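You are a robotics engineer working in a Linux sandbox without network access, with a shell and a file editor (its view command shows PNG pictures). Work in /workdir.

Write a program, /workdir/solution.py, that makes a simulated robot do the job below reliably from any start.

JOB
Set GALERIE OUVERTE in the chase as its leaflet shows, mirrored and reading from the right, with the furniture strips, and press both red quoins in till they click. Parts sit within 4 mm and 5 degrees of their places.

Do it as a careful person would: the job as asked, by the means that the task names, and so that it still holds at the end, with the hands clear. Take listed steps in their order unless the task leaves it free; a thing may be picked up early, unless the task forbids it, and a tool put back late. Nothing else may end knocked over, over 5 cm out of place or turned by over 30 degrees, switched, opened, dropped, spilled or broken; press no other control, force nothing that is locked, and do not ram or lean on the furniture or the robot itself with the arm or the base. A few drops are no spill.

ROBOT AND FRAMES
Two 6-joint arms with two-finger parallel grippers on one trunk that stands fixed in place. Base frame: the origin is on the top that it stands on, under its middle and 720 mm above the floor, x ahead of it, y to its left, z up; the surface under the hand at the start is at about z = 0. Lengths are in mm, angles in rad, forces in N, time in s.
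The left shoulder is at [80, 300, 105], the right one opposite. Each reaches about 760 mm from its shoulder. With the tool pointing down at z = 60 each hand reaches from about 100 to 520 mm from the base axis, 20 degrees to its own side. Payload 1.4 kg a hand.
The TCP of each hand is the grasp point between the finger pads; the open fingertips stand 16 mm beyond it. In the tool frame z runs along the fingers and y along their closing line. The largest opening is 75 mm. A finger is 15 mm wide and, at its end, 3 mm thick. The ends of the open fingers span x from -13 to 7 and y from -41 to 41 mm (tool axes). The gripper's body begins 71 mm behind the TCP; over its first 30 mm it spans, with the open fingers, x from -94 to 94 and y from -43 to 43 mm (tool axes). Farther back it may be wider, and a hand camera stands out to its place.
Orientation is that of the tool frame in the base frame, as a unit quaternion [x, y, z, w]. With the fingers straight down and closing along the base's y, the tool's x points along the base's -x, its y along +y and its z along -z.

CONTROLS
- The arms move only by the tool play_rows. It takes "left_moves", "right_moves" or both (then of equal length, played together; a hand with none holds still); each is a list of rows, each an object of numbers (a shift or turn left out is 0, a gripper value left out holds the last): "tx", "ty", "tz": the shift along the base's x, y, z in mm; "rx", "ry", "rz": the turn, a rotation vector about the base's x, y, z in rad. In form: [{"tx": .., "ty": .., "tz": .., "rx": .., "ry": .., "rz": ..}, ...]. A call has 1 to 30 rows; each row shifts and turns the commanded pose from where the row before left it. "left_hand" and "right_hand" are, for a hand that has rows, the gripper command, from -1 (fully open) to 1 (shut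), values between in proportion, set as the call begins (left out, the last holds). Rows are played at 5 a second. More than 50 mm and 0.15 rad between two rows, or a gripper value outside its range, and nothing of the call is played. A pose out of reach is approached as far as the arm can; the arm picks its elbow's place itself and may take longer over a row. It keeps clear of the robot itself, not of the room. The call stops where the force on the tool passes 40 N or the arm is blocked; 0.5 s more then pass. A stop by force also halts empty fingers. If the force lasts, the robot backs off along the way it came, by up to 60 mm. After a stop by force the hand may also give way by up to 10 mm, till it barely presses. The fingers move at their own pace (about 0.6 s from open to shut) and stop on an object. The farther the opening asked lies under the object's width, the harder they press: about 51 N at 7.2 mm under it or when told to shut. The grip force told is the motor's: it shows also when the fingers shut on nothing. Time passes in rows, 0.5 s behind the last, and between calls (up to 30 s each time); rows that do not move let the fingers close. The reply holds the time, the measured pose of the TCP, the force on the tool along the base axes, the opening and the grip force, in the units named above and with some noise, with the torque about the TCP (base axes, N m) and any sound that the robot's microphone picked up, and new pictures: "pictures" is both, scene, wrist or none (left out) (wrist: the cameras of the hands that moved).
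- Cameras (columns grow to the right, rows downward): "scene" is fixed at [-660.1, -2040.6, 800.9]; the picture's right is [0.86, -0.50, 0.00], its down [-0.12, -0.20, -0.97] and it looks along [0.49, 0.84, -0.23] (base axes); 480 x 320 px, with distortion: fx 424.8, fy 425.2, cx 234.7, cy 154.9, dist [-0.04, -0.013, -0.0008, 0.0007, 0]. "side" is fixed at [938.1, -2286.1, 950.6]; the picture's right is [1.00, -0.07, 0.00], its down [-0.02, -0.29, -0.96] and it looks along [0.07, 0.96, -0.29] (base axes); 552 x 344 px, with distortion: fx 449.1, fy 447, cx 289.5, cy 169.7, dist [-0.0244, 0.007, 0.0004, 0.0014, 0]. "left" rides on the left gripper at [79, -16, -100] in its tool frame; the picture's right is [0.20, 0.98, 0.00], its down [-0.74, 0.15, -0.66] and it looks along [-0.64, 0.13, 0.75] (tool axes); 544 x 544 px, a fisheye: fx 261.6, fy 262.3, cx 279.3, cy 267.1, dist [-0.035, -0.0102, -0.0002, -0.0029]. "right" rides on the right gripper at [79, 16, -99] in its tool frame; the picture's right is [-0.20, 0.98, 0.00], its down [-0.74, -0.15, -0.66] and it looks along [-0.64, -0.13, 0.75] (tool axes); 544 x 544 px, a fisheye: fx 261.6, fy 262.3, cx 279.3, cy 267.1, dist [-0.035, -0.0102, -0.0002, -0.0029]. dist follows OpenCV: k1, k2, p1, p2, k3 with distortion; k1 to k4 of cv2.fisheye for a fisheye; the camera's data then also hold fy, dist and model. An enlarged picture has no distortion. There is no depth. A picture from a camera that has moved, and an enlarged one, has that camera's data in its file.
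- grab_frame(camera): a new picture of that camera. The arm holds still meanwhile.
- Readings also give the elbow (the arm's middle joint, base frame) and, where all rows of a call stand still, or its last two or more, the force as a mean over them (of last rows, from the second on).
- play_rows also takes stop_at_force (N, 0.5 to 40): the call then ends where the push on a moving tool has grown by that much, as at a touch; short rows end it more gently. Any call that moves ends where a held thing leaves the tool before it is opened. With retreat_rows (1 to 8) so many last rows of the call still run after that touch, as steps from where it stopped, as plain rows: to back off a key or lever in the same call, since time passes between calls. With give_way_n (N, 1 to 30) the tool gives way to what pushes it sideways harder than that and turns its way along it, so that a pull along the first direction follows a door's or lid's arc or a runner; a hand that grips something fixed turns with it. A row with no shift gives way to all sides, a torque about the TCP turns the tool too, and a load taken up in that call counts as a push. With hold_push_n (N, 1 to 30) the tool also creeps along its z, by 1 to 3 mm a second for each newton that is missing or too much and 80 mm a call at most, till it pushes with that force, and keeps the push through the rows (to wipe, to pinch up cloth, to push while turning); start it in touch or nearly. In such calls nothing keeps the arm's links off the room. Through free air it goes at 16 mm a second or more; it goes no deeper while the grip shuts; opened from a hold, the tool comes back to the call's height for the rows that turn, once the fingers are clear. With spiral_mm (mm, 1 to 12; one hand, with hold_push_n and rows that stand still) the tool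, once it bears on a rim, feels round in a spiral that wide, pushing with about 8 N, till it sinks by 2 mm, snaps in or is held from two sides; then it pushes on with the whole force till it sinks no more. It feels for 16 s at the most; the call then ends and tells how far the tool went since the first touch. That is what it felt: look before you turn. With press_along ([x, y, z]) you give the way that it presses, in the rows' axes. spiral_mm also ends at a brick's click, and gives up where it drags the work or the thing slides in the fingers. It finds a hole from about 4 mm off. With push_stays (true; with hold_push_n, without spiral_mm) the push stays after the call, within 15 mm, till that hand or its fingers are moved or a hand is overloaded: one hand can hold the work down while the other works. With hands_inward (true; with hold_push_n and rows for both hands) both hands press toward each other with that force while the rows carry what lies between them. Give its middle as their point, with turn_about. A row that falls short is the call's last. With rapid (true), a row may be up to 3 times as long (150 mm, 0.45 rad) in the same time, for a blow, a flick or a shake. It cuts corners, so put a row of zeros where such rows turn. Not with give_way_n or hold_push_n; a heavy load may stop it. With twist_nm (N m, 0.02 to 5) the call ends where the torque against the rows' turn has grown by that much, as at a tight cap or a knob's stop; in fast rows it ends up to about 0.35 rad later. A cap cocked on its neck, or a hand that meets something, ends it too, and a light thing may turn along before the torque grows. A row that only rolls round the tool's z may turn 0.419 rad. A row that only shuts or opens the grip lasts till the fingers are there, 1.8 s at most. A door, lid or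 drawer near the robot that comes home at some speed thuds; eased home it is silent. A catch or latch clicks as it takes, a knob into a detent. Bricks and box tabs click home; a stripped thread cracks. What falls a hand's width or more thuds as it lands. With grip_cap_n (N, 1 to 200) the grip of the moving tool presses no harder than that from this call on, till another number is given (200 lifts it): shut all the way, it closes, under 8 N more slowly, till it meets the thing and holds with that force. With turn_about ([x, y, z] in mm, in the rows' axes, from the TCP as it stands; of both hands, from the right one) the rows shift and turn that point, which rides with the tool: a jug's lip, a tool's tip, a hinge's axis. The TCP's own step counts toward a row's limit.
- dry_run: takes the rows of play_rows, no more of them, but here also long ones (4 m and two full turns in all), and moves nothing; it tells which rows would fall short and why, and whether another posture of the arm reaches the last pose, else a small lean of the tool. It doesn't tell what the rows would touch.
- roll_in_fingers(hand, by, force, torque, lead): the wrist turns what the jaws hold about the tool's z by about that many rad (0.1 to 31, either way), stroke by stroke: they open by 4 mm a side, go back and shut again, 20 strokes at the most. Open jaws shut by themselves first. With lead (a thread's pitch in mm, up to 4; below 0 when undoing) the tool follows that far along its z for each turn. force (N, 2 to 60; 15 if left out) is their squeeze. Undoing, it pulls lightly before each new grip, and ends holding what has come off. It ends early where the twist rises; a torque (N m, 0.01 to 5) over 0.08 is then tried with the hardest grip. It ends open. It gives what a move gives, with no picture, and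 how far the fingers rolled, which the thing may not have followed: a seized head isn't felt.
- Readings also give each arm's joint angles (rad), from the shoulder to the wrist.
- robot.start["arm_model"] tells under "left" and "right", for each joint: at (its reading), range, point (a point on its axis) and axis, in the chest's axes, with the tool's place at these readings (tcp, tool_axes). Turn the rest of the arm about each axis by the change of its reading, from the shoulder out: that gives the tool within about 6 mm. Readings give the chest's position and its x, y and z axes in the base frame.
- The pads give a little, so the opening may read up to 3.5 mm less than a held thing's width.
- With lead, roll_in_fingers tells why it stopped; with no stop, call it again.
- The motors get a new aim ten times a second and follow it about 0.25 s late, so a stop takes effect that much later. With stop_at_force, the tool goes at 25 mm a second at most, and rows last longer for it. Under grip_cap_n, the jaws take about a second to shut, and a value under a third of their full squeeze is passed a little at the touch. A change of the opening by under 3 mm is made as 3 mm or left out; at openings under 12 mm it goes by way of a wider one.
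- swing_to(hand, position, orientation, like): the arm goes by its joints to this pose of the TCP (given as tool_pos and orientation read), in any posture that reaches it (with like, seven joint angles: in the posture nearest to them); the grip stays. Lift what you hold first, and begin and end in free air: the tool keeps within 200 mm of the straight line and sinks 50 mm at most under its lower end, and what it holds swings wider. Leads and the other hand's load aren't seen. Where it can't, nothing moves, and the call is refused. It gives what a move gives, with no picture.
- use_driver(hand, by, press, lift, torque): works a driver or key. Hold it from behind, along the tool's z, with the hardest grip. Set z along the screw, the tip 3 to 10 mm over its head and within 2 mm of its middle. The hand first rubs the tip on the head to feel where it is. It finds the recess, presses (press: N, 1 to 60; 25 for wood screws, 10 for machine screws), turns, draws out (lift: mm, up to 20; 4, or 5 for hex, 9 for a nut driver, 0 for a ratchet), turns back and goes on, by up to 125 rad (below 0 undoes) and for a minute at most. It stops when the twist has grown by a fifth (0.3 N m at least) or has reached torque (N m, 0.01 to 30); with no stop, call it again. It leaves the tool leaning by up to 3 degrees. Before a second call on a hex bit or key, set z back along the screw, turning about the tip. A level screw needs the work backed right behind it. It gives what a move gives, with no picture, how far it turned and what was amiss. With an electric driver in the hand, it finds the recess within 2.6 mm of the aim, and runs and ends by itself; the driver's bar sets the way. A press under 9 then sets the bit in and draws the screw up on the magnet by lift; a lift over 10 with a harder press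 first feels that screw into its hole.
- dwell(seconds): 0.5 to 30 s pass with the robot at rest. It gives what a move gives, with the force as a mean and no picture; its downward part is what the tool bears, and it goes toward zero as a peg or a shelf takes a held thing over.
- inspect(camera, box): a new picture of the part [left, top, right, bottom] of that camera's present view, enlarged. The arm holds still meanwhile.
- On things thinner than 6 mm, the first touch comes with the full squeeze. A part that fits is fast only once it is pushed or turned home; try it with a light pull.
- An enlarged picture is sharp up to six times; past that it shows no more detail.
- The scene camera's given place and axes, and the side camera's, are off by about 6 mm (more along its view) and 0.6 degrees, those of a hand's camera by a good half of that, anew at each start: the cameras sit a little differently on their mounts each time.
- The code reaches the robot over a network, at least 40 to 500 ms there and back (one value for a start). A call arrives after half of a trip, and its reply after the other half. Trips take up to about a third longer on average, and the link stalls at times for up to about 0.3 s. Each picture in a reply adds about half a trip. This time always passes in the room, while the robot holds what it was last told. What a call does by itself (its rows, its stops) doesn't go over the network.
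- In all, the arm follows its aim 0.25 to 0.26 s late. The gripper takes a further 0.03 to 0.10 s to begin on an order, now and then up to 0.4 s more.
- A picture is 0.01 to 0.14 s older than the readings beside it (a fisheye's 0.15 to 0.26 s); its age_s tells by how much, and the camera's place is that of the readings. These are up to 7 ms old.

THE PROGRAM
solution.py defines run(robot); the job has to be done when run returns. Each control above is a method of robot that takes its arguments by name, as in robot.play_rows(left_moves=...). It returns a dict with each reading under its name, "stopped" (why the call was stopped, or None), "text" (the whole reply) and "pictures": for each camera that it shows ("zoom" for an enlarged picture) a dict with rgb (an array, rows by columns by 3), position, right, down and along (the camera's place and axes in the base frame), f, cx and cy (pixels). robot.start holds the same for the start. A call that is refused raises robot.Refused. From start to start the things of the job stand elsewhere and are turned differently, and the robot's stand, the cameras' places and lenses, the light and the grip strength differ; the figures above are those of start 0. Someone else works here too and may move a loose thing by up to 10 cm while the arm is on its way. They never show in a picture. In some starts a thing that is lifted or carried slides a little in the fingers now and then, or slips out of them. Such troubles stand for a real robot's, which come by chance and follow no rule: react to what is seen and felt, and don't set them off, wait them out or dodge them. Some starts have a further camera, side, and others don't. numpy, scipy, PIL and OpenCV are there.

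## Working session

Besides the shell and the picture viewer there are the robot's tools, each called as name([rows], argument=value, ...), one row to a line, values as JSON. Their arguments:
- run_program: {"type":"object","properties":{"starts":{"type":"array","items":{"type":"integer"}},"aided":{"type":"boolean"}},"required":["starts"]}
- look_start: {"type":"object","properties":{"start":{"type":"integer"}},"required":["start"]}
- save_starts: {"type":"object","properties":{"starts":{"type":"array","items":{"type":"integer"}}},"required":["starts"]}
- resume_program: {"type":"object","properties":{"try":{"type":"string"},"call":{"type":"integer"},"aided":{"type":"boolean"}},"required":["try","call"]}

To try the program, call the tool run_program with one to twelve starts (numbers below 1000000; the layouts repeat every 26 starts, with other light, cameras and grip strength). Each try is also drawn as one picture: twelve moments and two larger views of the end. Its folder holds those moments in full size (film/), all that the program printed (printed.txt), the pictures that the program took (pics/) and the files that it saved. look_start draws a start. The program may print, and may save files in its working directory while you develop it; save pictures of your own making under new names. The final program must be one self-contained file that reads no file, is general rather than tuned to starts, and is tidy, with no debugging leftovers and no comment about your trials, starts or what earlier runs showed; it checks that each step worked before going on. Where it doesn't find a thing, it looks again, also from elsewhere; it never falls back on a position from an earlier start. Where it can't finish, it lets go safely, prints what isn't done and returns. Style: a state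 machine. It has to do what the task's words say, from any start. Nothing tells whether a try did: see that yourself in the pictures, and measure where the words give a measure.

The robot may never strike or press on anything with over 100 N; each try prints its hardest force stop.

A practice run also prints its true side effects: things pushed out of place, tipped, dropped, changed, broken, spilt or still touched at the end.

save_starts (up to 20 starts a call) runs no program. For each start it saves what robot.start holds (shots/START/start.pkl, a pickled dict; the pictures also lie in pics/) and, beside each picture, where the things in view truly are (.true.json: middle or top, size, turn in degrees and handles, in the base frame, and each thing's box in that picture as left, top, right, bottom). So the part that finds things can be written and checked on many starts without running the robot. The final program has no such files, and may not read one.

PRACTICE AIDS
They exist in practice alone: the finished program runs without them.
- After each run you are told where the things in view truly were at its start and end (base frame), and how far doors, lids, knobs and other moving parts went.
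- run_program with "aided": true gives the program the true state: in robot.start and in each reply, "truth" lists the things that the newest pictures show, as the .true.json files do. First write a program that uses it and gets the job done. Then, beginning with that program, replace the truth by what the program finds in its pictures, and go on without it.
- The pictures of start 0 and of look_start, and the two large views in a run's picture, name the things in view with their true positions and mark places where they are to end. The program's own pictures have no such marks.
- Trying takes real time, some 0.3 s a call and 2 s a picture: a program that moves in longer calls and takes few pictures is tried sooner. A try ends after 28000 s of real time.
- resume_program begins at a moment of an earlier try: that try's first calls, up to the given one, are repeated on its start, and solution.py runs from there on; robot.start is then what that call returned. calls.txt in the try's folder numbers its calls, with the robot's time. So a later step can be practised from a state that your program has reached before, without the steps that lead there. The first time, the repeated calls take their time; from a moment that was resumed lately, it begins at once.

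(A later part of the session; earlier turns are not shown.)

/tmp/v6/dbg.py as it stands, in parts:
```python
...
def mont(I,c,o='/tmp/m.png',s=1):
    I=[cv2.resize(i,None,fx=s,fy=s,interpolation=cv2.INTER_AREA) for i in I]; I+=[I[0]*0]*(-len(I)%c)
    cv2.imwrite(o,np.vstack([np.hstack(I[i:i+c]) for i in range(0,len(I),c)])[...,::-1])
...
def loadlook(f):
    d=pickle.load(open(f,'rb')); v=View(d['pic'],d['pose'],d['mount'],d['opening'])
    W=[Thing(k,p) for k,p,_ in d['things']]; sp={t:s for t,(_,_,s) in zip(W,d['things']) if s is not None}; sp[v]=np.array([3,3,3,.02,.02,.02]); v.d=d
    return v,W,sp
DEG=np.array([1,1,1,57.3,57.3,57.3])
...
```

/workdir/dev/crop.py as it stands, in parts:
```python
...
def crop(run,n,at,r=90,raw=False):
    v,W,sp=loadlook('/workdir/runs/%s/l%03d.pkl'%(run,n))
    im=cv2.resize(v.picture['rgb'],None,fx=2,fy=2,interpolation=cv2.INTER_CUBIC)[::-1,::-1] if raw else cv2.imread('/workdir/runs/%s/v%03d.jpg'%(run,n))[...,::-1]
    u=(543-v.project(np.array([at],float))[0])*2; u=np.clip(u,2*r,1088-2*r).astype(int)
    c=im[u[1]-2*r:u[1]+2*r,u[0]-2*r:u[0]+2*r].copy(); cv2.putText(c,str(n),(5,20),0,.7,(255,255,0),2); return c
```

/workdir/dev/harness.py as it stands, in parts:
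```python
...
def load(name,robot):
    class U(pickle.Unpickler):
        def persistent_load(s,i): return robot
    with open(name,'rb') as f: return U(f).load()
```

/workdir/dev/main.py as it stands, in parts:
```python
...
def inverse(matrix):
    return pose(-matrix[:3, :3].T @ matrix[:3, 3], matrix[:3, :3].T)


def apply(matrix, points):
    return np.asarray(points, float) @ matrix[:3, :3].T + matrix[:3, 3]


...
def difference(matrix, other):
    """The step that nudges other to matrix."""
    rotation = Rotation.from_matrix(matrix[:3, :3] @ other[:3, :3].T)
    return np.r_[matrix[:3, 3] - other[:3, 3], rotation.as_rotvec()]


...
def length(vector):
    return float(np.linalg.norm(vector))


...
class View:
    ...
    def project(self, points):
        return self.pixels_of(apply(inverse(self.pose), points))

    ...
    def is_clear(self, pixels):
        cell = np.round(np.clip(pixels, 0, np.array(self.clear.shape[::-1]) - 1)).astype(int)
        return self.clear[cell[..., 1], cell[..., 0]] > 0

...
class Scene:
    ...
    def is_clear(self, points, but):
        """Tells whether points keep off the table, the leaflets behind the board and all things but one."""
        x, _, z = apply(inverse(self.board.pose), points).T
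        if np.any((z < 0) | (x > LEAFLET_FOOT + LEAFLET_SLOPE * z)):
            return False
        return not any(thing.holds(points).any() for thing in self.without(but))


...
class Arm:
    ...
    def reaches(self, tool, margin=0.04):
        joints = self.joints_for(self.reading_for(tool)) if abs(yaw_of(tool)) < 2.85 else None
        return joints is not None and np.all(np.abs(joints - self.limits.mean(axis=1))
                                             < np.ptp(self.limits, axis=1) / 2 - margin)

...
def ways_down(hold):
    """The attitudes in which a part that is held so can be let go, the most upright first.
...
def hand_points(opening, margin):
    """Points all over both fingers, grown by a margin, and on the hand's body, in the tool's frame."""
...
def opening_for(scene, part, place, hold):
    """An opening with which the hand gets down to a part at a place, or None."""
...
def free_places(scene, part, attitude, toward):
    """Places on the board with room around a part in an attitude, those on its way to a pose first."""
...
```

```bash
cd /workdir/dev; sed -n 300,776p p4_job.py
```

```text
                arm.unreached.append(tool)
            raise Trouble(arm.reply["stopped"] or "the hand has not got to its goal")

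    def head_for(self, tool, pace):
        """Goes as near to a pose as the arm can."""
        self.expect(self.arm.fly(tool, pace) or not self.arm.reply["stopped"])

    def rise(self, height):
        if self.arm.tool[2, 3] < height - 6:
            self.head_for(at_height(self.arm.tool, height), 15)

    def travel(self, tool, opening=None):
        self.rise(min(tool[2, 3], TRAVEL_HEIGHT))
        self.expect(self.arm.fly(tool, 40, opening), tool)

    def carry(self, tool, height=CARRY_HEIGHT):
        """Lifts the held part's underside to a height and brings the tool to a pose.

        It goes in an arch, as far as the arm reaches, since the part may slide and swing on the way.
        """
        arm = self.arm

        def raised(base):
            lift = 4 + 0.12 * arm.held.size.max()
            return next(filter(arm.reaches, (shifted(base, z=share * lift) for share in (1, 0.7, 0.4))), base)
        self.rise(raised(shifted(arm.tool, z=height - arm.held.foot[2]))[2, 3])
        self.head_for(raised(tool), 30)
        self.expect(arm.fly(tool, 30), tool)

    def carry_to(self, place):
        """Brings the held part over a place on the board, and higher up if it is turned over on the way."""
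        height = CARRY_HEIGHT + 8 * abs(tilt_of(place) - tilt_of(self.arm.held.pose))
        self.carry(shifted(place, z=height - BOARD_TOP) @ inverse(self.arm.grip), height)

    def overview(self, spot, yaw):
        """Goes high over a spot with open fingers, leaning outward to spare the wrist's range."""
        outward = np.r_[spot[:2] - self.arm.pivots[0, :2], 0]
        lean = turn(0.15 * np.cross(outward, UP) / length(outward))
        for inward, height in ((0, 115), (0, 95), (30, 90), (60, 90), (100, 90)):
            place = np.r_[spot[:2], height] - inward * outward / length(outward)
            tool = pose(place) @ lean @ turn(yaw * UP) @ DOWN
            if self.arm.reaches(tool, 0.05):
                return self.travel(tool, FULL_OPENING)
        raise Trouble("there is no way to look from above")

    def creep(self, tool, pace, tolerance=None):
        """Moves slowly to a pose among the things; gives how far the tool ends from it."""
        self.expect(self.arm.move(tool, pace), tool)
        if tolerance:
            self.expect(self.arm.settle(tool, tolerance))
        return difference(self.arm.tool, tool)[:3]

    def release(self, room):
        arm, part = self.arm, self.arm.held
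        arm.held = None
        self.expect(arm.set_fingers(arm.width + room))
        self.rise(max(TRAVEL_HEIGHT - 6, part.corners()[:, 2].max() + TIP + 12))
        return part

    def place_nearby(self):
        """A free place on the board, not yet tried, that the working hand can put its part on."""
        arm, part, hold = self.arm, self.arm.held, inverse(self.arm.grip)
        for attitude in ways_down(hold):
            for place in free_places(self.scene, part, attitude, part.pose):
                is_new = all(length((place - other)[:2, 3]) > 40 for other in self.tried_places)
                if is_new and access(self.scene, arm, part, place, hold):
                    return place
        raise Trouble("there is no free place on the board")

    def setting_pose(self, shove, height, tilt=0.0):
        """The tool's pose with the held part this far beyond its slot and over the chase's floor."""
        slot = self.slot
        step = np.r_[shove * slot.shove - GAP * slot.push + height * UP, tilt * np.cross(UP, slot.shove)]
        return self.scene.chase.pose @ nudged(self.route.goal, step) @ inverse(self.arm.grip)

    # ---- looking

    def view(self):
        reply = self.robot.grab_frame(camera=self.arm.side)
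        return self.arm.view_in(reply["pictures"][self.arm.side])

    def look(self, unsure=None, lost=None):
        """Takes a picture, and brings the scene, the tool's pose and the grip up to date.

        unsure is a part that may have slid from where it is thought to be, and lost a kind of part
        that may lie anywhere and anyhow.
        """
        arm, scene, view = self.arm, self.scene, self.view()
        held = [arm.held] if arm.held else []
        found = scene.locate(view, held)
        if not found:
            raise Trouble("the picture doesn't show the things that it should")
        arm.learn(view.pose @ inverse(arm.mount))
        if unsure:
            before = unsure.pose
            found[unsure] = best_fit(view, scene.without(unsure), unsure, [(before, SLID, 0)])
            if found[unsure].share < 0.5:
                unsure.pose = before
        if arm.held:
            found[arm.held] = self.measure_grip(view)
        scene.forget_missing(view, held, found)
        scene.discover(view, held, lost)
        return view, found

    def look_at_chase(self, unsure=None):
        was = self.scene.chase
        view, found = self.look(unsure)
        if self.scene.chase is not was:
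            raise Trouble("the chase is not where it was")
        return view, found

    def measure_grip(self, view):
        """Finds how the held part sits between the fingers, where it may have slid or swung."""
        arm, axes = self.arm, np.abs(self.arm.tool[:3, :3])
        loose = np.r_[axes @ (4, 0.6, 4), axes @ (0.012, 0.1, 0.012)]
        guesses = [(arm.tool @ arm.grip, GRIPPED, 0.0)]
        guesses += [(arm.tool @ pose((x, 0, z)) @ turn((0, swing, 0)) @ arm.grip, loose,
                     0.16 if x or z or swing else 0.08) for x, z, swing in SLIDES]
        found = best_fit(view, self.scene.things, arm.held, guesses, 0.84)
        if found.share > 0.5:
            arm.grip = inverse(arm.tool) @ arm.held.pose
        arm.held.pose = arm.tool @ arm.grip
        return found

    def confirm(self, part):
        """Makes sure from close by that a loose part is what and where it was thought to be."""
        scene, planned = self.scene, lie_of(part)
        view, found = self.look(part)
        if part in scene.loose and tilt_of(planned) < 0.1:
            read = part.is_letter and identify(view, scene.without(part), part.foot, [(list(LETTER_WIDTH), 8)])
            if read and not is_alike(read, part):
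                scene.forget(part)
                scene.add(read)
                raise Trouble(f"what was taken for the {part.kind} reads otherwise")
            if not read and min(found[part].share, found[part].both_ways + 0.15) < 0.5:
                scene.forget(part)
        if part not in scene.loose or length(difference(lie_of(part), planned) * (1, 1, 1, 0, 0, 60)) > 8:
            raise Trouble(f"the {part.kind} is not where it was")

    # ---- judging

    def needed(self):
        return Counter(slot.kind for slot in self.slots if not slot.part)

    def at_hand(self):
        return Counter(part.kind for part in self.scene.loose)

    def missing(self):
        """The kinds of thing that are still needed and whose whereabouts are not known."""
        return list(self.needed() - self.at_hand()) + ["chase"] * (not self.scene.chase)

    def lost(self):
        """The kind of part that the present slot needs, if none is known."""
        return self.slot.kind if self.slot and not self.slot.part and self.slot.kind in self.missing() else None

    def misplacement(self, slot, part):
        """How far a part is off a slot, as a shift and a turn in the chase's frame."""
        error = difference(inverse(self.scene.chase.pose) @ lie_of(part), slot.place)
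        error[5] = wrap(error[5], np.pi if part.kind in BAR_SIZE else 2 * np.pi)
        return error

    def is_within(self, slot, part, shift, angle, lean=0.1):
        """Tells whether a part lies on the chase's floor, this near to a slot."""
        error = self.misplacement(slot, part)
        return error[2] < 5 and length(error[:2]) < shift and abs(error[5]) < angle and length(error[3:5]) < lean

    def is_pushable(self, slot, part):
        """Tells whether a push can bring a part home.  A strip may lean on the ridges of the quoins' seats."""
        return part.kind != "quoin" and self.is_within(slot, part, 18, 0.25, 0.6 if "strip" in part.kind else 0.25)

    def is_home(self, slot):
        error = self.misplacement(slot, slot.part)[:3]
        if slot.kind == "quoin":
            return slot.clicked or (self.is_within(slot, slot.part, 3.5, 0.06) and abs(error[1]) < 1.3)
        return self.is_within(slot, slot.part, 3.2, 0.045) and -error @ slot.shove < 2.8 and -error @ slot.push < 1.6

    def correct(self, slot, axes):
        """Takes a slot's part to lie flat, and at its place along and about some of the chase's axes."""
        chase, step = self.scene.chase.pose, -self.misplacement(slot, slot.part) * axes
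        slot.part.pose = chase @ nudged(inverse(chase) @ lie_of(slot.part), step)

    def fill(self, slot, part):
        self.scene.forget(part)
        self.scene.set.append(part)
        slot.part = part

    def reopen(self, slot, is_seen):
        self.scene.set.remove(slot.part)
        if is_seen:
            self.scene.add(slot.part)
        slot.part, slot.checked, slot.clicked = None, False, False

    # ---- states

    def find_board(self):
        """Finds the board with both cameras, and ties both arms to its frame."""
        read, seen = [], []
        for arm, side in zip(self.arms.values(), (-1, 1)):
            self.arm, camera = arm, None
            arm.unlearn()
            for x, y in np.roll(BOARD_VIEWS, -self.board_searches, axis=0):
                self.overview(np.array([x, side * y]), 0.0)
                view = self.view()
                eye, camera = view.eye[:2], camera_over_board(view)
                if camera is not None:
                    break
            else:
                raise Trouble("the board is not to be seen")
            read.append(complex(*eye))
            seen.append(camera)
        on_board = [complex(*camera[:2, 3]) for camera in seen]
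        yaw = np.angle((read[1] - read[0]) / (on_board[1] - on_board[0]))
        middle = np.mean(read) - np.exp(1j * yaw) * np.mean(on_board)
        self.scene = Scene(MODELS["board"].at(flat(middle.real, middle.imag, 0, yaw)))
        for arm, camera in zip(self.arms.values(), seen):
            arm.learn(self.scene.board.pose @ camera @ inverse(arm.mount))
        self.surveys, self.board_searches = 0, self.board_searches + 1
        return State.SURVEY

    def survey(self):
        """Looks over the board until all that is needed is found, from other places each time."""
        ahead, outward, yaw = SURVEYS[self.surveys]
        self.surveys += 1
        misread = self.at_hand() - self.needed()
        self.scene.loose = [part for part in self.scene.loose if part.kind not in misread]
        for side, (x, y) in itertools.product((-1, 1), ((-45, 270), (60, 270), (35, 130), (-45, 90))):
            if self.missing():
                self.use(self.arms["right" if side < 0 else "left"])
                self.overview(apply(self.scene.board.pose, (x + ahead, side * (y + outward), 0)), -side * yaw)
                self.look(lost=self.lost() if self.tries or self.surveys > 1 else None)
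        return State.CHOOSE

    def choose(self):
        """Picks the next slot, a part for it and the way to bring it there."""
        scene = self.scene
        self.slot = slot = next((slot for slot in self.slots if not slot.checked), None)
        may_survey = self.surveys < len(SURVEYS)
        if not scene.chase:
            return State.SURVEY if may_survey else State.FINISH
        if not slot or self.doubts_forme:
            return State.INSPECT
        if slot.part:
            return State.CHECK
        if (self.lost() and may_survey) or (self.missing() and not self.surveys):
            return State.SURVEY
        parts = sorted((part for part in scene.loose if part.kind == slot.kind),
                       key=lambda part: length(part.centre - scene.chase.centre))
        if parts and self.is_pushable(slot, parts[0]):
            self.fill(slot, parts[0])
            return State.CHECK
        self.route = next(filter(None, (route_for(scene, self.arms, part, slot) for part in parts)), None)
        if self.route:
            self.surveys = 0
            return State.PICK
        scene.loose = [part for part in scene.loose if part not in parts]
        return State.SURVEY if may_survey else State.FINISH

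    def pick(self):
        """Goes over the route's part, makes sure of it and grips it."""
        route, scene, part = self.route, self.scene, self.route.part
        self.use(route.arm)
        arm = self.arm
        self.travel(hover_over(part, lie_of(part), route.hold), route.opening)
        self.confirm(part)
        if not scene.chase:
            raise Trouble("the chase is not where it was")
        if not opening_for(scene, part, lie_of(part), route.hold):
            raise Trouble(f"there is no room for the fingers at the {part.kind}")
        scene.forget(part)
        if length(self.creep(lie_of(part) @ route.hold, 12, (1.5, 1.5, 1.5))) > 5:
            raise Trouble(f"the fingers don't get down beside the {part.kind}")
        arm.width = width_held(part, route.hold)
        self.expect(arm.set_fingers(0))
        if abs(arm.opening + 0.7 - arm.width) > 2.5:
            self.expect(arm.set_fingers(route.opening))
            raise Trouble(f"the fingers have not shut on the {part.kind}")
        squared = difference(inverse(arm.tool) @ part.pose, inverse(route.hold)) * (1, 0, 1, 0, 1, 0)
        arm.held, arm.grip, self.tried_places = part, nudged(inverse(route.hold), squared), []
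        return State.SET if route.into_chase else State.PUT_ASIDE

    def put_aside(self):
        """Stands the held part on a free place of the board."""
        arm, goal = self.arm, self.route.goal
        self.tried_places.append(goal)
        self.carry_to(goal)
        self.look()
        is_free = self.scene.is_free(arm.held.at(goal).corners(15))
        if not is_free or not access(self.scene, arm, arm.held, goal, inverse(arm.grip), 0):
            raise Trouble("the place on the board won't do")
        early = self.creep(goal @ inverse(arm.grip), 12, (3, 3, 1.5))[2]
        if early > 11:
            raise Trouble(f"the {arm.held.kind} doesn't get down to the board")
        if early > 4:
            self.creep(shifted(goal, z=early - 2) @ inverse(arm.grip), 12)
        part = self.release(12)
        self.tries += 1
        if quarters_of(goal):
            return State.RECOVER
        part.pose = come_to_rest(part)
        self.scene.add(part)
        return State.CHOOSE

    def set(self):
        """Lowers the held part beside its slot, shoves it against its neighbour and lets go."""
        arm, slot, tool = self.arm, self.slot, self.setting_pose
        self.carry(tool(-BACK_OFF, CARRY_HEIGHT - BOARD_TOP - FLOOR))
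        self.look_at_chase()
        slide = difference(arm.grip, inverse(self.route.hold))
        if abs(slide[2]) > 5 or abs(slide[4]) > 0.13 or ("strip" not in slot.kind and abs(slide[0]) > 4.5):
            raise Trouble(f"the {slot.kind} has slid in the fingers")
        back, before = BACK_OFF, self.slots[self.slots.index(slot) - 1]
        if arm.held.is_letter and before.kind in LETTER_WIDTH:
            back += max(0.0, -self.misplacement(before, before.part)[:3] @ slot.shove)
        self.creep(tool(-back, LETTER_HEIGHT + 3, slot.tilt), 12, (1.2, 1.2, 3))
        if self.creep(tool(-back, slot.entry + 0.5, slot.tilt), 9, (1.5, 1.5, 1.5 if slot.entry else 3))[2] > 5:
            raise Trouble(f"the {slot.kind} meets something on its way down")
        self.creep(tool(slot.slack + BEYOND, slot.entry + 0.5, slot.tilt), 4)
        if slot.kind == "quoin":
            self.line_up_quoin()
        elif slot.entry and self.creep(tool(slot.slack + BEYOND - 1, -1.5), 5, (9, 9, 5))[2] > 7.5:
            raise Trouble(f"the {slot.kind} doesn't go in")
        self.fill(slot, self.release(12 if slot.kind == "quoin" else 4))
        slot.part.pose = at_height(lie_of(slot.part), slot.rest_height)
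        return State.CHECK

    def line_up_quoin(self):
        """Holds the quoin just over the two ridges of its seat, and centres it between them."""
        if self.creep(self.setting_pose(0.5, 5), 5, (9, 9, 2.5))[2] > 4:
            raise Trouble("the quoin doesn't go in")
        self.look_at_chase()
        self.expect(self.arm.settle(self.setting_pose(-1, 5), (5, 0.4, 1.5)))

    def check(self):
        """Looks how the part lies: it is at home, or wants a push, or has to be taken up again."""
        slot, scene, part = self.slot, self.scene, self.slot.part
        if self.arm.side == "left" or length((part.centre - self.arm.tool[:3, 3])[:2]) > 60:
            self.use(self.arms["right"])
            self.overview(part.centre, 0.8)
        view, found = self.look_at_chase(part)
        seen, foot = part, (*part.centre[:2], slot.rest_height)
        if found[part].share <= 0.6:
            seen = identify(view, scene.without(part), foot, [([part.kind], 15)], least_gain=0)
        self.unclear_looks = 0 if seen else (self.unclear_looks + 1) % 3
        if self.unclear_looks:
            raise Trouble(f"the {part.kind} doesn't show clearly")
        if not seen and not scene.may_be_there(view, [], part):
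            self.reopen(slot, False)
            raise Trouble(f"the {part.kind} is not in its slot")
        part.pose = (seen or part).pose
        if slot.kind == "long strip" and self.is_pushable(slot, part):
            self.correct(slot, (0, 1, 0, 0, 0, 0))      # on the floor it has no play along its length
        if not self.is_home(slot) and slot.fixes < MOST_FIXES:
            slot.fixes += 1
            if self.is_pushable(slot, part):
                return State.PUSH
            if route_for(scene, self.arms, part, slot):
                self.reopen(slot, True)
                return State.CHOOSE
            raise Trouble(f"the {part.kind} is off its place, with no room for the fingers")
        slot.checked, self.tries = True, 0
        return State.CHOOSE

    def push(self):
        """Pushes the part to its stop, with the flat of the shut fingertips."""
        slot, part = self.slot, self.slot.part
        error = self.misplacement(slot, part)[:3] * (1, 1, 0)
        way = slot.shove if -error @ slot.shove > 2.8 and not slot.entry else slot.push
        lag = -error @ way
        face = slot.place[:3, 3] + error - way * (np.abs(way @ slot.place[:3, :3]) @ part.size / 2)
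        room = np.abs(way[:2]) @ HOLLOW / 2 + face @ way

        def tool(advance, height):
            yaw = np.arctan2(way[1], way[0]) + np.pi / 2
            return self.scene.chase.pose @ flat(*(face + advance * way + (height + TIP) * UP), yaw) @ DOWN
        start = -min(11.0, room / 2)
        self.travel(tool(start, LETTER_HEIGHT + 8), 0)
        if room < 20:
            self.creep(tool(start, LETTER_HEIGHT + 2), 9, (1.2, 3, 3))
        if self.creep(tool(start, 7), 9, (2.5, 2.5, 2))[2] > 8:
            raise Trouble(f"the fingertips don't get down beside the {part.kind}")
        self.creep(tool(lag - 5 + BEYOND, 7), 5)
        self.correct(slot, np.r_[np.abs(way[:2]), 1, 0, 0, 1])
        self.creep(tool(lag - 5 - BACK_OFF, 8), 10)
        self.rise(TRAVEL_HEIGHT)
        return State.CHECK

    def inspect(self):
        """Looks over the whole forme: after trouble in it, before the quoins are pressed and afterwards."""
        self.use(self.arms["right"])
        self.overview(apply(self.scene.chase.pose, 25 * AHEAD), 0.0)
        _, found = self.look_at_chase()
        self.doubts_forme = False
        self.amiss = [slot for slot in self.slots if slot.part and (
            not self.is_within(slot, slot.part, 3.8, 0.08)
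            or (found[slot.part].sight > 30 and found[slot.part].share < 0.35))]
        for slot in self.amiss:
            if slot.rechecks < MOST_RECHECKS:
                slot.checked, slot.rechecks = False, slot.rechecks + 1
        if not all(slot.checked for slot in self.slots):
            return State.CHOOSE
        self.slot = next((slot for slot in self.slots
                          if slot.kind == "quoin" and not slot.clicked and slot.presses < MOST_PRESSES), None)
        return State.PRESS if self.slot else State.FINISH

    def press(self):
        """Presses a quoin down, harder step by step, until it clicks."""
        arm, slot = self.arm, self.slot

        def tool(height):
            return lie_of(slot.part) @ flat(0, 0, slot.part.size[2] + TIP + height, np.pi / 2) @ DOWN
        self.travel(tool(22), 0)
        self.look_at_chase()
        self.creep(tool(5), 8, (1.5, 1.5, 3))
        arm.has_clicked, slot.presses = False, slot.presses + 1
        for depth in range(10, 60, 4):
            if not arm.move(tool(-depth), 4):
                arm.aim = shifted(arm.aim, z=-5)    # after a stop, the command is the bent arm's reading
                break
            if arm.has_clicked or arm.force[2] > 37:
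                break
        arm.move(tool(0), 12)
        slot.clicked = arm.has_clicked
        self.travel(tool(35))
        if slot.clicked:
            slot.part.pose = at_height(slot.part.pose, BOARD_TOP + FLOOR)
            return State.INSPECT
        if slot.presses < MOST_PRESSES and route_for(self.scene, self.arms, slot.part, slot):
            self.reopen(slot, True)
        raise Trouble("the quoin has not clicked")

    def recover(self):
        """Gets the hand out from among the things, puts down what it holds or else looks anew."""
        arm = self.arm
        if arm.has_lost_hold():
            arm.held = None
        if arm.held:
            self.route.goal = self.place_nearby()
            return State.PUT_ASIDE
        self.rise(TRAVEL_HEIGHT)
        if not self.scene.set and self.tries > 4 * self.board_searches:
            return State.FIND_BOARD
        self.overview(arm.tool[:3, 3], (0.0, 0.8, yaw_of(arm.tool))[self.tries % 3])
        self.look(lost=self.lost())
        return State.CHOOSE

    def finish(self):
        """Puts down what is still held, on a free place or else where the hand is, and draws both hands back."""
        arm = self.arm
        if arm.held and not arm.has_lost_hold():
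            if self.tries < MOST_TRIES + 3:
                self.tried_places.append(self.place_nearby())
                self.carry_to(self.tried_places[-1])
            foot = arm.held.foot
            arm.move(shifted(arm.tool, z=height_under(self.scene.things, foot) - foot[2]), 8)
            self.release(12)
        arm.held = None
        for arm in self.arms.values():
            self.arm = arm
            self.travel(shifted(PARKED[arm.side], z=30), FULL_OPENING)
        return State.DONE

    def undone(self):
        """What is not done, in words."""
        faults = []
        for number, slot in enumerate(self.slots, 1):
            fault = ("is not set" if not slot.part else "doesn't sit in its place" if slot in self.amiss
                     else "has not clicked" if slot.kind == "quoin" and not slot.clicked else None)
            if fault:
                faults.append(f"part {number} ({slot.kind}) {fault}")
        return faults


def run(robot):
    job, state = Job(robot), State.FIND_BOARD
    while state is not State.DONE:
        state = job.step(state)
    print("Not done: " + "; ".join(job.undone()) if job.undone() else "The forme is set and locked.")
```

```bash
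cd /workdir/dev; cat harness.py wrap.py inj.py dbg.py crop.py events.py sub.py show.sh; ls ../runs | tail -12; ls ../runs/035_start10 | grep ck | tail -20
```

```text
import sys,pickle,time,os
sys.path.insert(0,'/workdir/dev')
import numpy as np, cv2
class Proxy:
    """counts calls, keeps a log"""
    def __init__(s,robot,n=0): s._r=robot; s.n=n; s.start=robot.start; s.Refused=robot.Refused; s.t=robot.start.get('time_s',0)
    def __getattr__(s,k):
        f=getattr(s._r,k)
        def g(**kw):
            r=f(**kw); s.n+=1; s.t=r.get('time_s',s.t)
            if r.get('stopped') or 'out of reach' in r['text']: print('   !! call',s.n,k,'STOPPED',r['stopped'],[l for l in r['text'].split('\n') if 'reach' in l])
            for l in r['text'].split('\n'):
                if 'heard' in l.lower(): print('   !! call',s.n,l,r.get('right_contact_force'))
            s.last=r
            return r
        return g
def dump(obj,name,robot):
    class P(pickle.Pickler):
        def persistent_id(s,o): return 'robot' if o is robot else None
    with open(name,'wb') as f: P(f).dump(obj)
def load(name,robot):
    class U(pickle.Unpickler):
        def persistent_load(s,i): return robot
    with open(name,'rb') as f: return U(f).load()
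"""dev wrapper: logging, look dumps, checkpoints"""
from harness import *
from dbg import *
import time,traceback
N={'look':0}
def install(robot):
    Job=M.Job
    for name in('creep','travel','rise','carry'):
        def mk(name,f):
            def g(s,target,*a,**k):
                n=robot.n
                try: return f(s,target,*a,**k)
                finally:
                    A=s.arm
                    if robot.n>n and name!='rise': print('    %-6s c%d(%d) %s err'%(name,robot.n,robot.n-n,A.side[0]),(difference(A.tool,target)*DEG).round(1),'aim-rd',difference(A.aim,A.read)[:3].round(1),'F',A.force,'w',A.opening)
            return g
        setattr(Job,name,mk(name,getattr(Job,name)))
    look0=Job.look; view0=Job.view
    def view(s):
        v=view0(s); s._v=v; N['look']+=1; A=s.arm
        sc=s.scene
        d=dict(pic=v.picture,pose=v.pose,mount=A.mount,opening=A.opening,side=A.side,read=A.read,joints=A.joints,call=robot.n,
               things=[(t.kind,t.pose,RESTING if t is not sc.board else KNOWN) for t in sc.things] if sc else [],held=(A.held.kind,A.tool@A.grip) if A.held else None,nset=len(sc.set) if sc else 0)
        pickle.dump(d,open('l%03d.pkl'%robot.n,'wb')); return v
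    def look(s,unsure=None,lost=None):
        A=s.arm; before=A.tool; old={t:t.pose for t in s.scene.things}; g0=A.grip; t0=time.process_time()
        v,q=look0(s,unsure,lost); n=sum(a for a,b,_ in q.values())
        print('  look c%d n %d %.2f innov'%(robot.n,n,sum(a*b for a,b,_ in q.values())/n),(difference(A.tool,before)*DEG).round(1),'%.1fs'%(time.process_time()-t0),
              'low:',['%s %d %.2f'%(t.kind,a,b) for t,(a,b,_) in q.items() if a>30 and b<.6])
        if A.held: print('     held',A.held.kind,np.array(q[A.held]),(difference(A.grip,g0)*DEG).round(1))
        for t in [unsure] if unsure else []: print('     unsure',t.kind,np.array(q[t]),(difference(t.pose,old[t])*DEG).round(1))
        for t in s.scene.things:
            if t not in old: print('     NEW',t.kind,t.centre.round(0),'%.0f'%np.degrees(yaw_of(t.pose)),'up',t.pose[2,:3].round(1))
        for t in old:
            if t not in s.scene.things: print('     GONE',t.kind,t.pose[:3,3].round(0),np.array(q[t]))
        cv2.imwrite('v%03d.jpg'%robot.n,draw(v,s.scene.things+([A.held] if A.held else []))[...,::-1])
        return v,q
    Job.view=view; Job.look=look
def run(robot,**k):
    out=sys.stdout; sys.stdout=open('log.txt','w',buffering=1)
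    try: r=run1(robot,**k)
    except Exception: r=traceback.format_exc(); print(r)
    sys.stdout.close(); sys.stdout=out; print(r)
def run1(robot,ck=None,upto=None,hook=None):
    robot=Proxy(robot,0); install(robot)
    if ck:
        job,state,robot.n=load(ck,robot)
        for a in job.arms.values(): a.take(robot.start)
    else: job,state=M.Job(robot),State.FIND_BOARD
    while state is not State.DONE:
        job._v=None
        for a in job.arms.values(): a.reply={k:v for k,v in a.reply.items() if k!='pictures'}
        if state in(State.CHOOSE,State.SET,State.RECOVER,State.PRESS,State.CHECK): dump((job,state,robot.n),'ck%03d_%s.pkl'%(robot.n,state.name),robot)
        t0=time.process_time(); old=state
        print('== %s c%d t%.0f'%(state.name,robot.n,robot.t),(job.slot.kind,job.slots.index(job.slot)) if job.slot and state is not State.CHOOSE else '')
        if hook: state=hook(job,state,robot) or state
        state=job.step(state)
        if old is State.CHOOSE and state is State.PICK:
            r=job.route; print('   route',r.arm.side,r.part.kind,r.part.pose[:2,3].round(),'toolyaw %.0f'%np.degrees(yaw_of(r.part.pose@r.hold)),'open',round(r.opening),'lean %.2f'%np.arcsin((lie_of(r.part)@r.hold)[2,0]),'tilt %.1f>%.1f'%(tilt_of(r.part.pose),tilt_of(r.goal)),'chase' if r.into_chase else ('aside',r.goal[:2,3].round(),round(np.degrees(yaw_of(r.goal)))),'%.1fs'%(time.process_time()-t0))
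        if old is State.CHECK and job.slot.part and job.scene.chase: print('   off slot',(job.misplacement(job.slot,job.slot.part)*DEG).round(1))
        if old is State.INSPECT and job.scene.chase and all(s.part for s in job.slots): print('   INSPECT',[s.kind for s in job.amiss],'worst',np.abs([job.misplacement(s,s.part)*DEG for s in job.slots]).max(0).round(1))
        if upto and state is State.CHOOSE and sum(s.part is not None for s in job.slots)>=upto: break
    print('RESULT',job.undone() or 'all done','t %.0f'%robot.t)
    return '%s t %.0f'%(job.undone()[:3] or 'all done',robot.t)
"""dev fault injection for the recovery code: opens the fingers during a chosen carry"""
import wrap
from dbg import *
def drop_during(job,share):
    """the next carry lets go after this share of the way"""
    orig=job.head_for
    def head_for(tool,pace):
        A=job.arm
        if not A.held or pace!=30: return orig(tool,pace)
        del job.head_for
        at=between(A.tool,tool,share); w=A.opening
        if share: A.move(at,30)
        on=between(at,tool,min(1,45/max(length((tool-at)[:3,3]),1))) if share else at
        A.move(on,30,w+10); print('   INJECTED drop of',A.held.kind,'at about',at[:3,3].round())
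        A.play([A.aim],0); job.expect(True)
    job.head_for=head_for
def random_drops(p,seed=0):
    import random
    def hook(job,state,robot):
        if not hasattr(hook,'r'): hook.r=random.Random(str(robot.start['left_tool_pos'])+str(seed))
        r=hook.r
        if state in(State.SET,State.PUT_ASIDE) and job.tries<2 and r.random()<p: drop_during(job,max(0,r.uniform(-.2,1)))
    return hook
import sys, pickle; sys.path.insert(0,'/workdir/dev')
import main as M
from main import *
np.set_printoptions(precision=2,suppress=True,linewidth=200)
def campose(p):
    R=np.array([p['right'],p['down'],p['along']],float).T
    U,_,V=np.linalg.svd(R); return pose(p['position'],U@V)
def toolpose(r,h): return pose(r[h+'_tool_pos'],Rotation.from_quat(r[h+'_orientation']).as_matrix())
def mkview(e):
    p=list(e['r']['pictures'].values())[0]; C=campose(p); h=e['hand']; Tl=toolpose(e['last'],h)
    m=inverse(Tl)@C; mi=inverse(m); mi[:3,3]={'right':(-1.52,-4.8,129.5),'left':(-3.5,-4.95,124.7)}[h]; v=View(p,C,inverse(mi),e['last'][h+'_grip_width']); v.mount=inverse(mi); v.read=C.copy(); v.tool=Tl; v.q=np.array(e['last'][h+'_joint angles']); v.hand=h
    return v
def draw(v,things,s=2,wanted=None,mask=True):
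    im=cv2.resize(v.picture['rgb'],None,fx=s,fy=s,interpolation=cv2.INTER_CUBIC).copy()
    if mask:
        cs,_=cv2.findContours(cv2.resize(v.clear,None,fx=s,fy=s,interpolation=cv2.INTER_NEAREST),cv2.RETR_LIST,cv2.CHAIN_APPROX_NONE)
        cv2.drawContours(im,cs,-1,(0,120,255),1)
    o,_,P,px,n,ch,w=expected_edges(v,things,wanted or things)
    if len(o):
        pl,me=find_edges(v,px,n,ch,2)
        ok=((np.abs(pl)<1)&(me>0.15)).any(1)
        for u,k in zip(px,ok):
            c=np.round((u+0.5)*s-0.5).astype(int); im[c[1]:c[1]+2,c[0]:c[0]+2]=(0,255,0) if k else (255,0,255)
    return im[::-1,::-1]
def mont(I,c,o='/tmp/m.png',s=1):
    I=[cv2.resize(i,None,fx=s,fy=s,interpolation=cv2.INTER_AREA) for i in I]; I+=[I[0]*0]*(-len(I)%c)
    cv2.imwrite(o,np.vstack([np.hstack(I[i:i+c]) for i in range(0,len(I),c)])[...,::-1])
def rect(v,z,x0,x1,y0,y1,s):
    xs=np.arange(x1,x0,-1/s); ys=np.arange(y1,y0,-1/s); X,Y=np.meshgrid(xs,ys,indexing='ij')
    uv=v.project(np.c_[X.ravel(),Y.ravel(),np.full(X.size,z)]).astype(np.float32).reshape(*X.shape,2)
    return cv2.remap(v.picture['rgb'],uv[...,0],uv[...,1],cv2.INTER_CUBIC)
D=np.radians
START0=[('G',229,-344,-3),('A',307,251,0),('L',309,-344,3),('E',389,-344,-1),('R',227,251,2),('I',229,-404,-2),('E',387,316,1),('O',308,-284,-2),('U',387,251,1),('V',227,316,-3),('E',307,316,0),('R',388,-284,3),('T',228,-284,-1),('E',309,-404,2),('long strip',423,96,0),('long strip',423,-134,0),('short strip',473,216,0),('chase',288,-114,0),('quoin',459,-284,0),('quoin',459,-374,0)]
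def world0(): return [Thing(k,flat(x,y,12,D(a))) for k,x,y,a in START0]+[Thing('board',flat(347.3,-43.3,0))]
FIX=np.zeros(6); CAM=np.array([8,8,8,.06,.06,.06])
def loadlook(f):
    d=pickle.load(open(f,'rb')); v=View(d['pic'],d['pose'],d['mount'],d['opening'])
    W=[Thing(k,p) for k,p,_ in d['things']]; sp={t:s for t,(_,_,s) in zip(W,d['things']) if s is not None}; sp[v]=np.array([3,3,3,.02,.02,.02]); v.d=d
    return v,W,sp
DEG=np.array([1,1,1,57.3,57.3,57.3])
def loadscene(f):
    v,W,sp=loadlook(f); d=v.d
    if not W: return None
    sc=Scene(W[0]); ch=[t for t in W if t.kind=='chase']
    if ch: sc.chase=ch[0]; i=W.index(sc.chase); sc.loose=W[1:i]; sc.set=W[i+1:]
    else: sc.loose=W[1:]
    return v,sc,([Thing(*d['held'])] if d['held'] else [])
from dbg import *
def crop(run,n,at,r=90,raw=False):
    v,W,sp=loadlook('/workdir/runs/%s/l%03d.pkl'%(run,n))
    im=cv2.resize(v.picture['rgb'],None,fx=2,fy=2,interpolation=cv2.INTER_CUBIC)[::-1,::-1] if raw else cv2.imread('/workdir/runs/%s/v%03d.jpg'%(run,n))[...,::-1]
    u=(543-v.project(np.array([at],float))[0])*2; u=np.clip(u,2*r,1088-2*r).astype(int)
    c=im[u[1]-2*r:u[1]+2*r,u[0]-2*r:u[0]+2*r].copy(); cv2.putText(c,str(n),(5,20),0,.7,(255,255,0),2); return c
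"""intervals of looks between a drop or a tipping put-down and the next grip"""
import re,glob,os,pickle
ev=[]
for R in sorted(glob.glob('/workdir/runs/02[5-9]_*')+glob.glob('/workdir/runs/03*_*')):
    if not os.path.exists(R+'/log.txt'): continue
    cur=None; kind=None; prev=None
    for l in open(R+'/log.txt'):
        m=re.match(r"== (\w+) c(\d+) t\d+ (?:\('(.*?)')?",l)
        if m:
            if m[3]: kind=m[3]
            if m[1]=='RECOVER' and prev in('SET','PUT_ASIDE') and not cur: cur=dict(run=R.split('/')[-1],kind=kind,looks=[],new=[])
            elif m[1] in('SET','PUT_ASIDE','FINISH') and cur:
                if cur['looks']: ev.append(cur)
                cur=None
            prev=m[1]
        elif cur:
            m=re.match(r'\s+look c(\d+)',l)
            if m: cur['looks'].append(int(m[1]))
            m=re.match(r'\s+NEW (.*?) \[(.*?)\] (-?\d+) up \[(.*?)\]',l)
            if m and m[1]==cur['kind']: cur['new'].append((cur['looks'][-1],[float(x) for x in m[2].split()],int(m[3]),[float(x) for x in m[4].split()]))
ev=[e for e in ev if e['new'] and any(n[3][2]<.9 for n in e['new'])]
pickle.dump(ev,open('events.pkl','wb'))
for i,e in enumerate(ev): print(i,e['run'].replace('_start','/'),e['kind'],len(e['looks']),' '.join('%d:%d,%d,%d u%s'%(n[0],*n[1],','.join('%g'%round(x,1) for x in n[3]).replace('-0,','0,')) for n in e['new']))
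def sub(f,*pairs):
    s=open(f).read()
    for a,b in pairs:
        assert s.count(a)==1,(f,a,s.count(a))
        s=s.replace(a,b)
    open(f,'w').write(s)
#!/bin/bash
awk -v a=$2 -v b=$3 '/^== /{c=substr($3,2)+0} c>=a&&c<=b' /workdir/runs/$1/log.txt | sed -E 's/ +/ /g; s/hand out of reach, approached as far as the arm can: //; s/play_rows STOPPED//; s/aim-rd.*F/F/' | cut -c1-${4:-165}
034_start63107
034_start63108
034_start63109
034_start63110
035_start10
035_start11
035_start12
035_start13
035_start14
035_start15
035_start16
035_start17
ck608_SET.pkl
ck611_RECOVER.pkl
ck613_CHOOSE.pkl
ck615_CHOOSE.pkl
ck620_SET.pkl
ck629_CHECK.pkl
ck636_CHECK.pkl
ck637_CHOOSE.pkl
ck651_CHOOSE.pkl
ck658_SET.pkl
ck670_CHECK.pkl
ck677_CHECK.pkl
ck678_CHOOSE.pkl
ck692_CHOOSE.pkl
ck698_SET.pkl
ck702_RECOVER.pkl
ck704_CHOOSE.pkl
ck706_CHOOSE.pkl
ck711_SET.pkl
ck715_RECOVER.pkl
```

```bash
cd /workdir/dev; ./show.sh 035_start10 690 740 200 | head -70; python3 - <<'EOF'
from harness import *
from dbg import *
job,state,n=load('/workdir/runs/035_start10/ck715_RECOVER.pkl',None)
arm=job.arm; part=arm.held; hold=inverse(arm.grip)
print(difference(arm.grip,inverse(job.route.hold))*DEG)
print('hold',hold)
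print(len(job.scene.unexplained),[u.mean(0) for u in job.scene.unexplained])
for att in ways_down(hold):
    pl=list(free_places(job.scene,part,att,part.pose))
    print('att',att[2,:3],len(pl))
    ok=0;op=0
    for p in pl[:60]:
        tool=p@hold
        op+=bool(opening_for(job.scene,part,p,hold)); ok+=arm.reaches(tool)
    print(ok,op, apply(pl[0]@hold,hand_points(25,0))[:,2].min() if pl else None)
EOF
```

```text
== CHOOSE c692 t1247 
 route right long strip [362. 23.] toolyaw -0 open 39 lean -0.00 tilt 0.0>0.0 chase 0.0s
== PICK c692 t1247 ('long strip', 16)
 travel c694(2) l err [ 0.5 -2.7 0.2 -0.1 -0.1 -0.2] F [ 2. -0.7 -0.1] w 29.0
 travel c695(1) r err [ 0.9 -1.1 2.4 -0.1 -0.4 -0. ] F [-10.2 -11.1 -4.3] w 39.1
 look c696 n 1191 0.84 innov [ 1.7 -0.1 0.6 0.4 -0.2 0. ] 0.5s low: []
 unsure long strip [137.17 0.91 0.9 ] [-0.8 0.3 -0. -0. 0. 0. ]
 creep c697(1) r err [ 0.1 -1.2 1.3 -0.4 0.1 0.2] F [4.4 4. 0.9] w 39.1
== SET c698 t1257 ('long strip', 16)
 INJECTED drop of long strip at about [ 261. -123. 97.]
 carry c702(4) r err [ 0.6 -0. 27.5 -0.2 -0. -0.4] F [ 0.8 1.6 -0.5] w 0.0
SET: the long strip has slipped out of the fingers
== RECOVER c702 t1264 ('long strip', 16)
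 travel c703(1) r err [-0.3 0.2 0.3 -0.4 0.4 0.2] F [0.9 0.4 0.2] w 74.8
 look c704 n 1566 0.90 innov [ 0.4 -1.4 0.5 0.1 0.2 -0. ] 6.6s low: []
 NEW long strip [ 254. -107. 23.] 2 up [-0. 0. 1.]
== CHOOSE c704 t1266 
== INSPECT c704 t1266 ('long strip', 16)
 travel c705(1) r err [-2.2 -0.3 2.2 -0.5 0.1 0.5] F [-1.6 0. -0.7] w 74.8
 look c706 n 1984 0.89 innov [-0.5 0.2 0.2 0.1 0.1 0.3] 1.8s low: []
== CHOOSE c706 t1276 
 route right long strip [ 253. -107.] toolyaw 92 open 23 lean -0.00 tilt 0.0>0.0 chase 0.0s
== PICK c706 t1276 ('long strip', 16)
 travel c707(1) r err [-0.3 0.9 1.1 -0. 0.2 -0.5] F [3.9 4.5 1.9] w 23.1
 look c708 n 1545 0.91 innov [ 0.1 -0.7 -0.2 0.1 0. -0.2] 3.6s low: []
 unsure long strip [116.9 0.85 0.55] [-0.1 0.2 0. 0. 0. -0.1]
 creep c710(2) r err [-0.7 -0.3 -0. -0.3 -0. 0.1] F [-0.2 0.1 1.1] w 23.1
== SET c711 t1289 ('long strip', 16)
 carry c714(3) r err [-1.3 0.4 3.5 0.2 -0.2 -0. ] F [-0.4 0.1 0.6] w 16.0
 look c715 n 1360 0.92 innov [-0.7 0.6 0.1 -0. -0.1 0.3] 4.3s low: []
 held long strip [42.79 0.65 0.49] [-3.8 -0.6 -5.4 -0.2 -5.4 -0.4]
SET: the long strip has slid in the fingers
== RECOVER c715 t1293 ('long strip', 16)
RECOVER: there is no free place on the board
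== RECOVER c715 t1293 ('long strip', 16)
RECOVER: there is no free place on the board
== RECOVER c715 t1293 ('long strip', 16)
RECOVER: there is no free place on the board
== RECOVER c715 t1293 ('long strip', 16)
RECOVER: there is no free place on the board
== RECOVER c715 t1293 ('long strip', 16)
RECOVER: there is no free place on the board
== RECOVER c715 t1293 ('long strip', 16)
RECOVER: there is no free place on the board
== RECOVER c715 t1293 ('long strip', 16)
RECOVER: there is no free place on the board
== RECOVER c715 t1293 ('long strip', 16)
RECOVER: there is no free place on the board
== RECOVER c715 t1293 ('long strip', 16)
RECOVER: there is no free place on the board
== RECOVER c715 t1293 ('long strip', 16)
RECOVER: there is no free place on the board
== RECOVER c715 t1293 ('long strip', 16)
RECOVER: there is no free place on the board
== RECOVER c715 t1293 ('long strip', 16)
RECOVER: there is no free place on the board
== RECOVER c715 t1293 ('long strip', 16)
RECOVER: there is no free place on the board
== RECOVER c715 t1293 ('long strip', 16)
RECOVER: there is no free place on the board
== RECOVER c715 t1293 ('long strip', 16)
RECOVER: there is no free place on the board
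== RECOVER c715 t1293 ('long strip', 16)
RECOVER: there is no free place on the board
== RECOVER c715 t1293 ('long strip', 16)
RECOVER: there is no free place on the board
== RECOVER c715 t1293 ('long strip', 16)
RECOVER: there is no free place on the board
== RECOVER c715 t1293 ('long strip', 16)
RECOVER: there is no free place on the board
[-4.29 -0.56 -5.46 -0.17 -5.67 -0.37]
hold [[-0.01 -1.    0.   -0.63]
 [-1.    0.01 -0.1  -2.73]
 [ 0.1  -0.   -1.   15.88]
 [ 0.    0.    0.    1.  ]]
2 [array([217.44, -98.08,  22.  ]), array([ 257.45, -245.42,   22.  ])]
att [-0.  0.  1.] 486
33 0 11.410271873091904
```

```bash
cd /workdir/dev; python3 events.py | cut -c1-220 | sed -n '25,46p'; python3 - <<'EOF'
from crop import *
ev=pickle.load(open('events.pkl','rb'))
I=[]
for i,at in ((27,(220,284,22)),(31,(223,150,22)),(41,(220,-376,22))):
    e=ev[i]; k=0
    for n in e['looks']:
        v,W,sp=loadlook('/workdir/runs/%s/l%03d.pkl'%(e['run'],n))
        p=np.array([at],float)
        if v.is_clear(v.project(p))[0] and length(p[0]-v.eye)<300 and k<5:
            I.append(crop(e['run'],n,at,60,True)); k+=1
    I+=[I[0]*0]*(5-k)
mont(I,5)
EOF
```

```text
24 033/52012 quoin 3 605:422,-325,25 u-1,0,-0.2
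25 033/52012 quoin 2 616:374,-319,21 u-1,0,0
26 033/52012 quoin 2 636:306,-381,21 u-1,0,-0
27 035/10 V 24 393:220,284,24 u0,0,-1
28 035/10 V 3 418:268,51,33 u1,0,-0
29 035/10 V 3 437:263,23,29 u1,0,-0
30 035/10 V 2 456:287,26,33 u-1,0,0
31 035/13 V 20 421:223,150,25 u0,1,0.1 443:223,150,24 u0,1,0
32 035/14 I 3 216:266,-122,27 u0,0,-1
33 035/14 I 10 229:305,21,23 u0,0,-1 257:266,75,25 u-0.1,-0.1,-1
34 035/14 I 15 310:252,79,24 u0,0,-1
35 035/14 I 2 334:246,54,26 u0,-0.1,-1
36 035/14 I 6 364:275,34,21 u0,1,0
37 035/14 I 6 388:278,54,21 u0,1,0
38 035/14 quoin 3 855:363,-287,37 u0,-1,-0
39 035/16 G 3 84:287,-288,30 u0.3,-0.9,0.2
40 035/17 G 9 115:247,-364,28 u0,1,0.2 119:224,-407,25 u0,0.3,-0.9
41 035/17 G 19 170:220,-376,23 u0,0,-1
42 035/17 G 2 185:222,-380,27 u0,-1,-0
43 035/17 G 14 288:229,9,27 u0,1,0
44 035/17 G 2 304:253,39,27 u0,1,0
```

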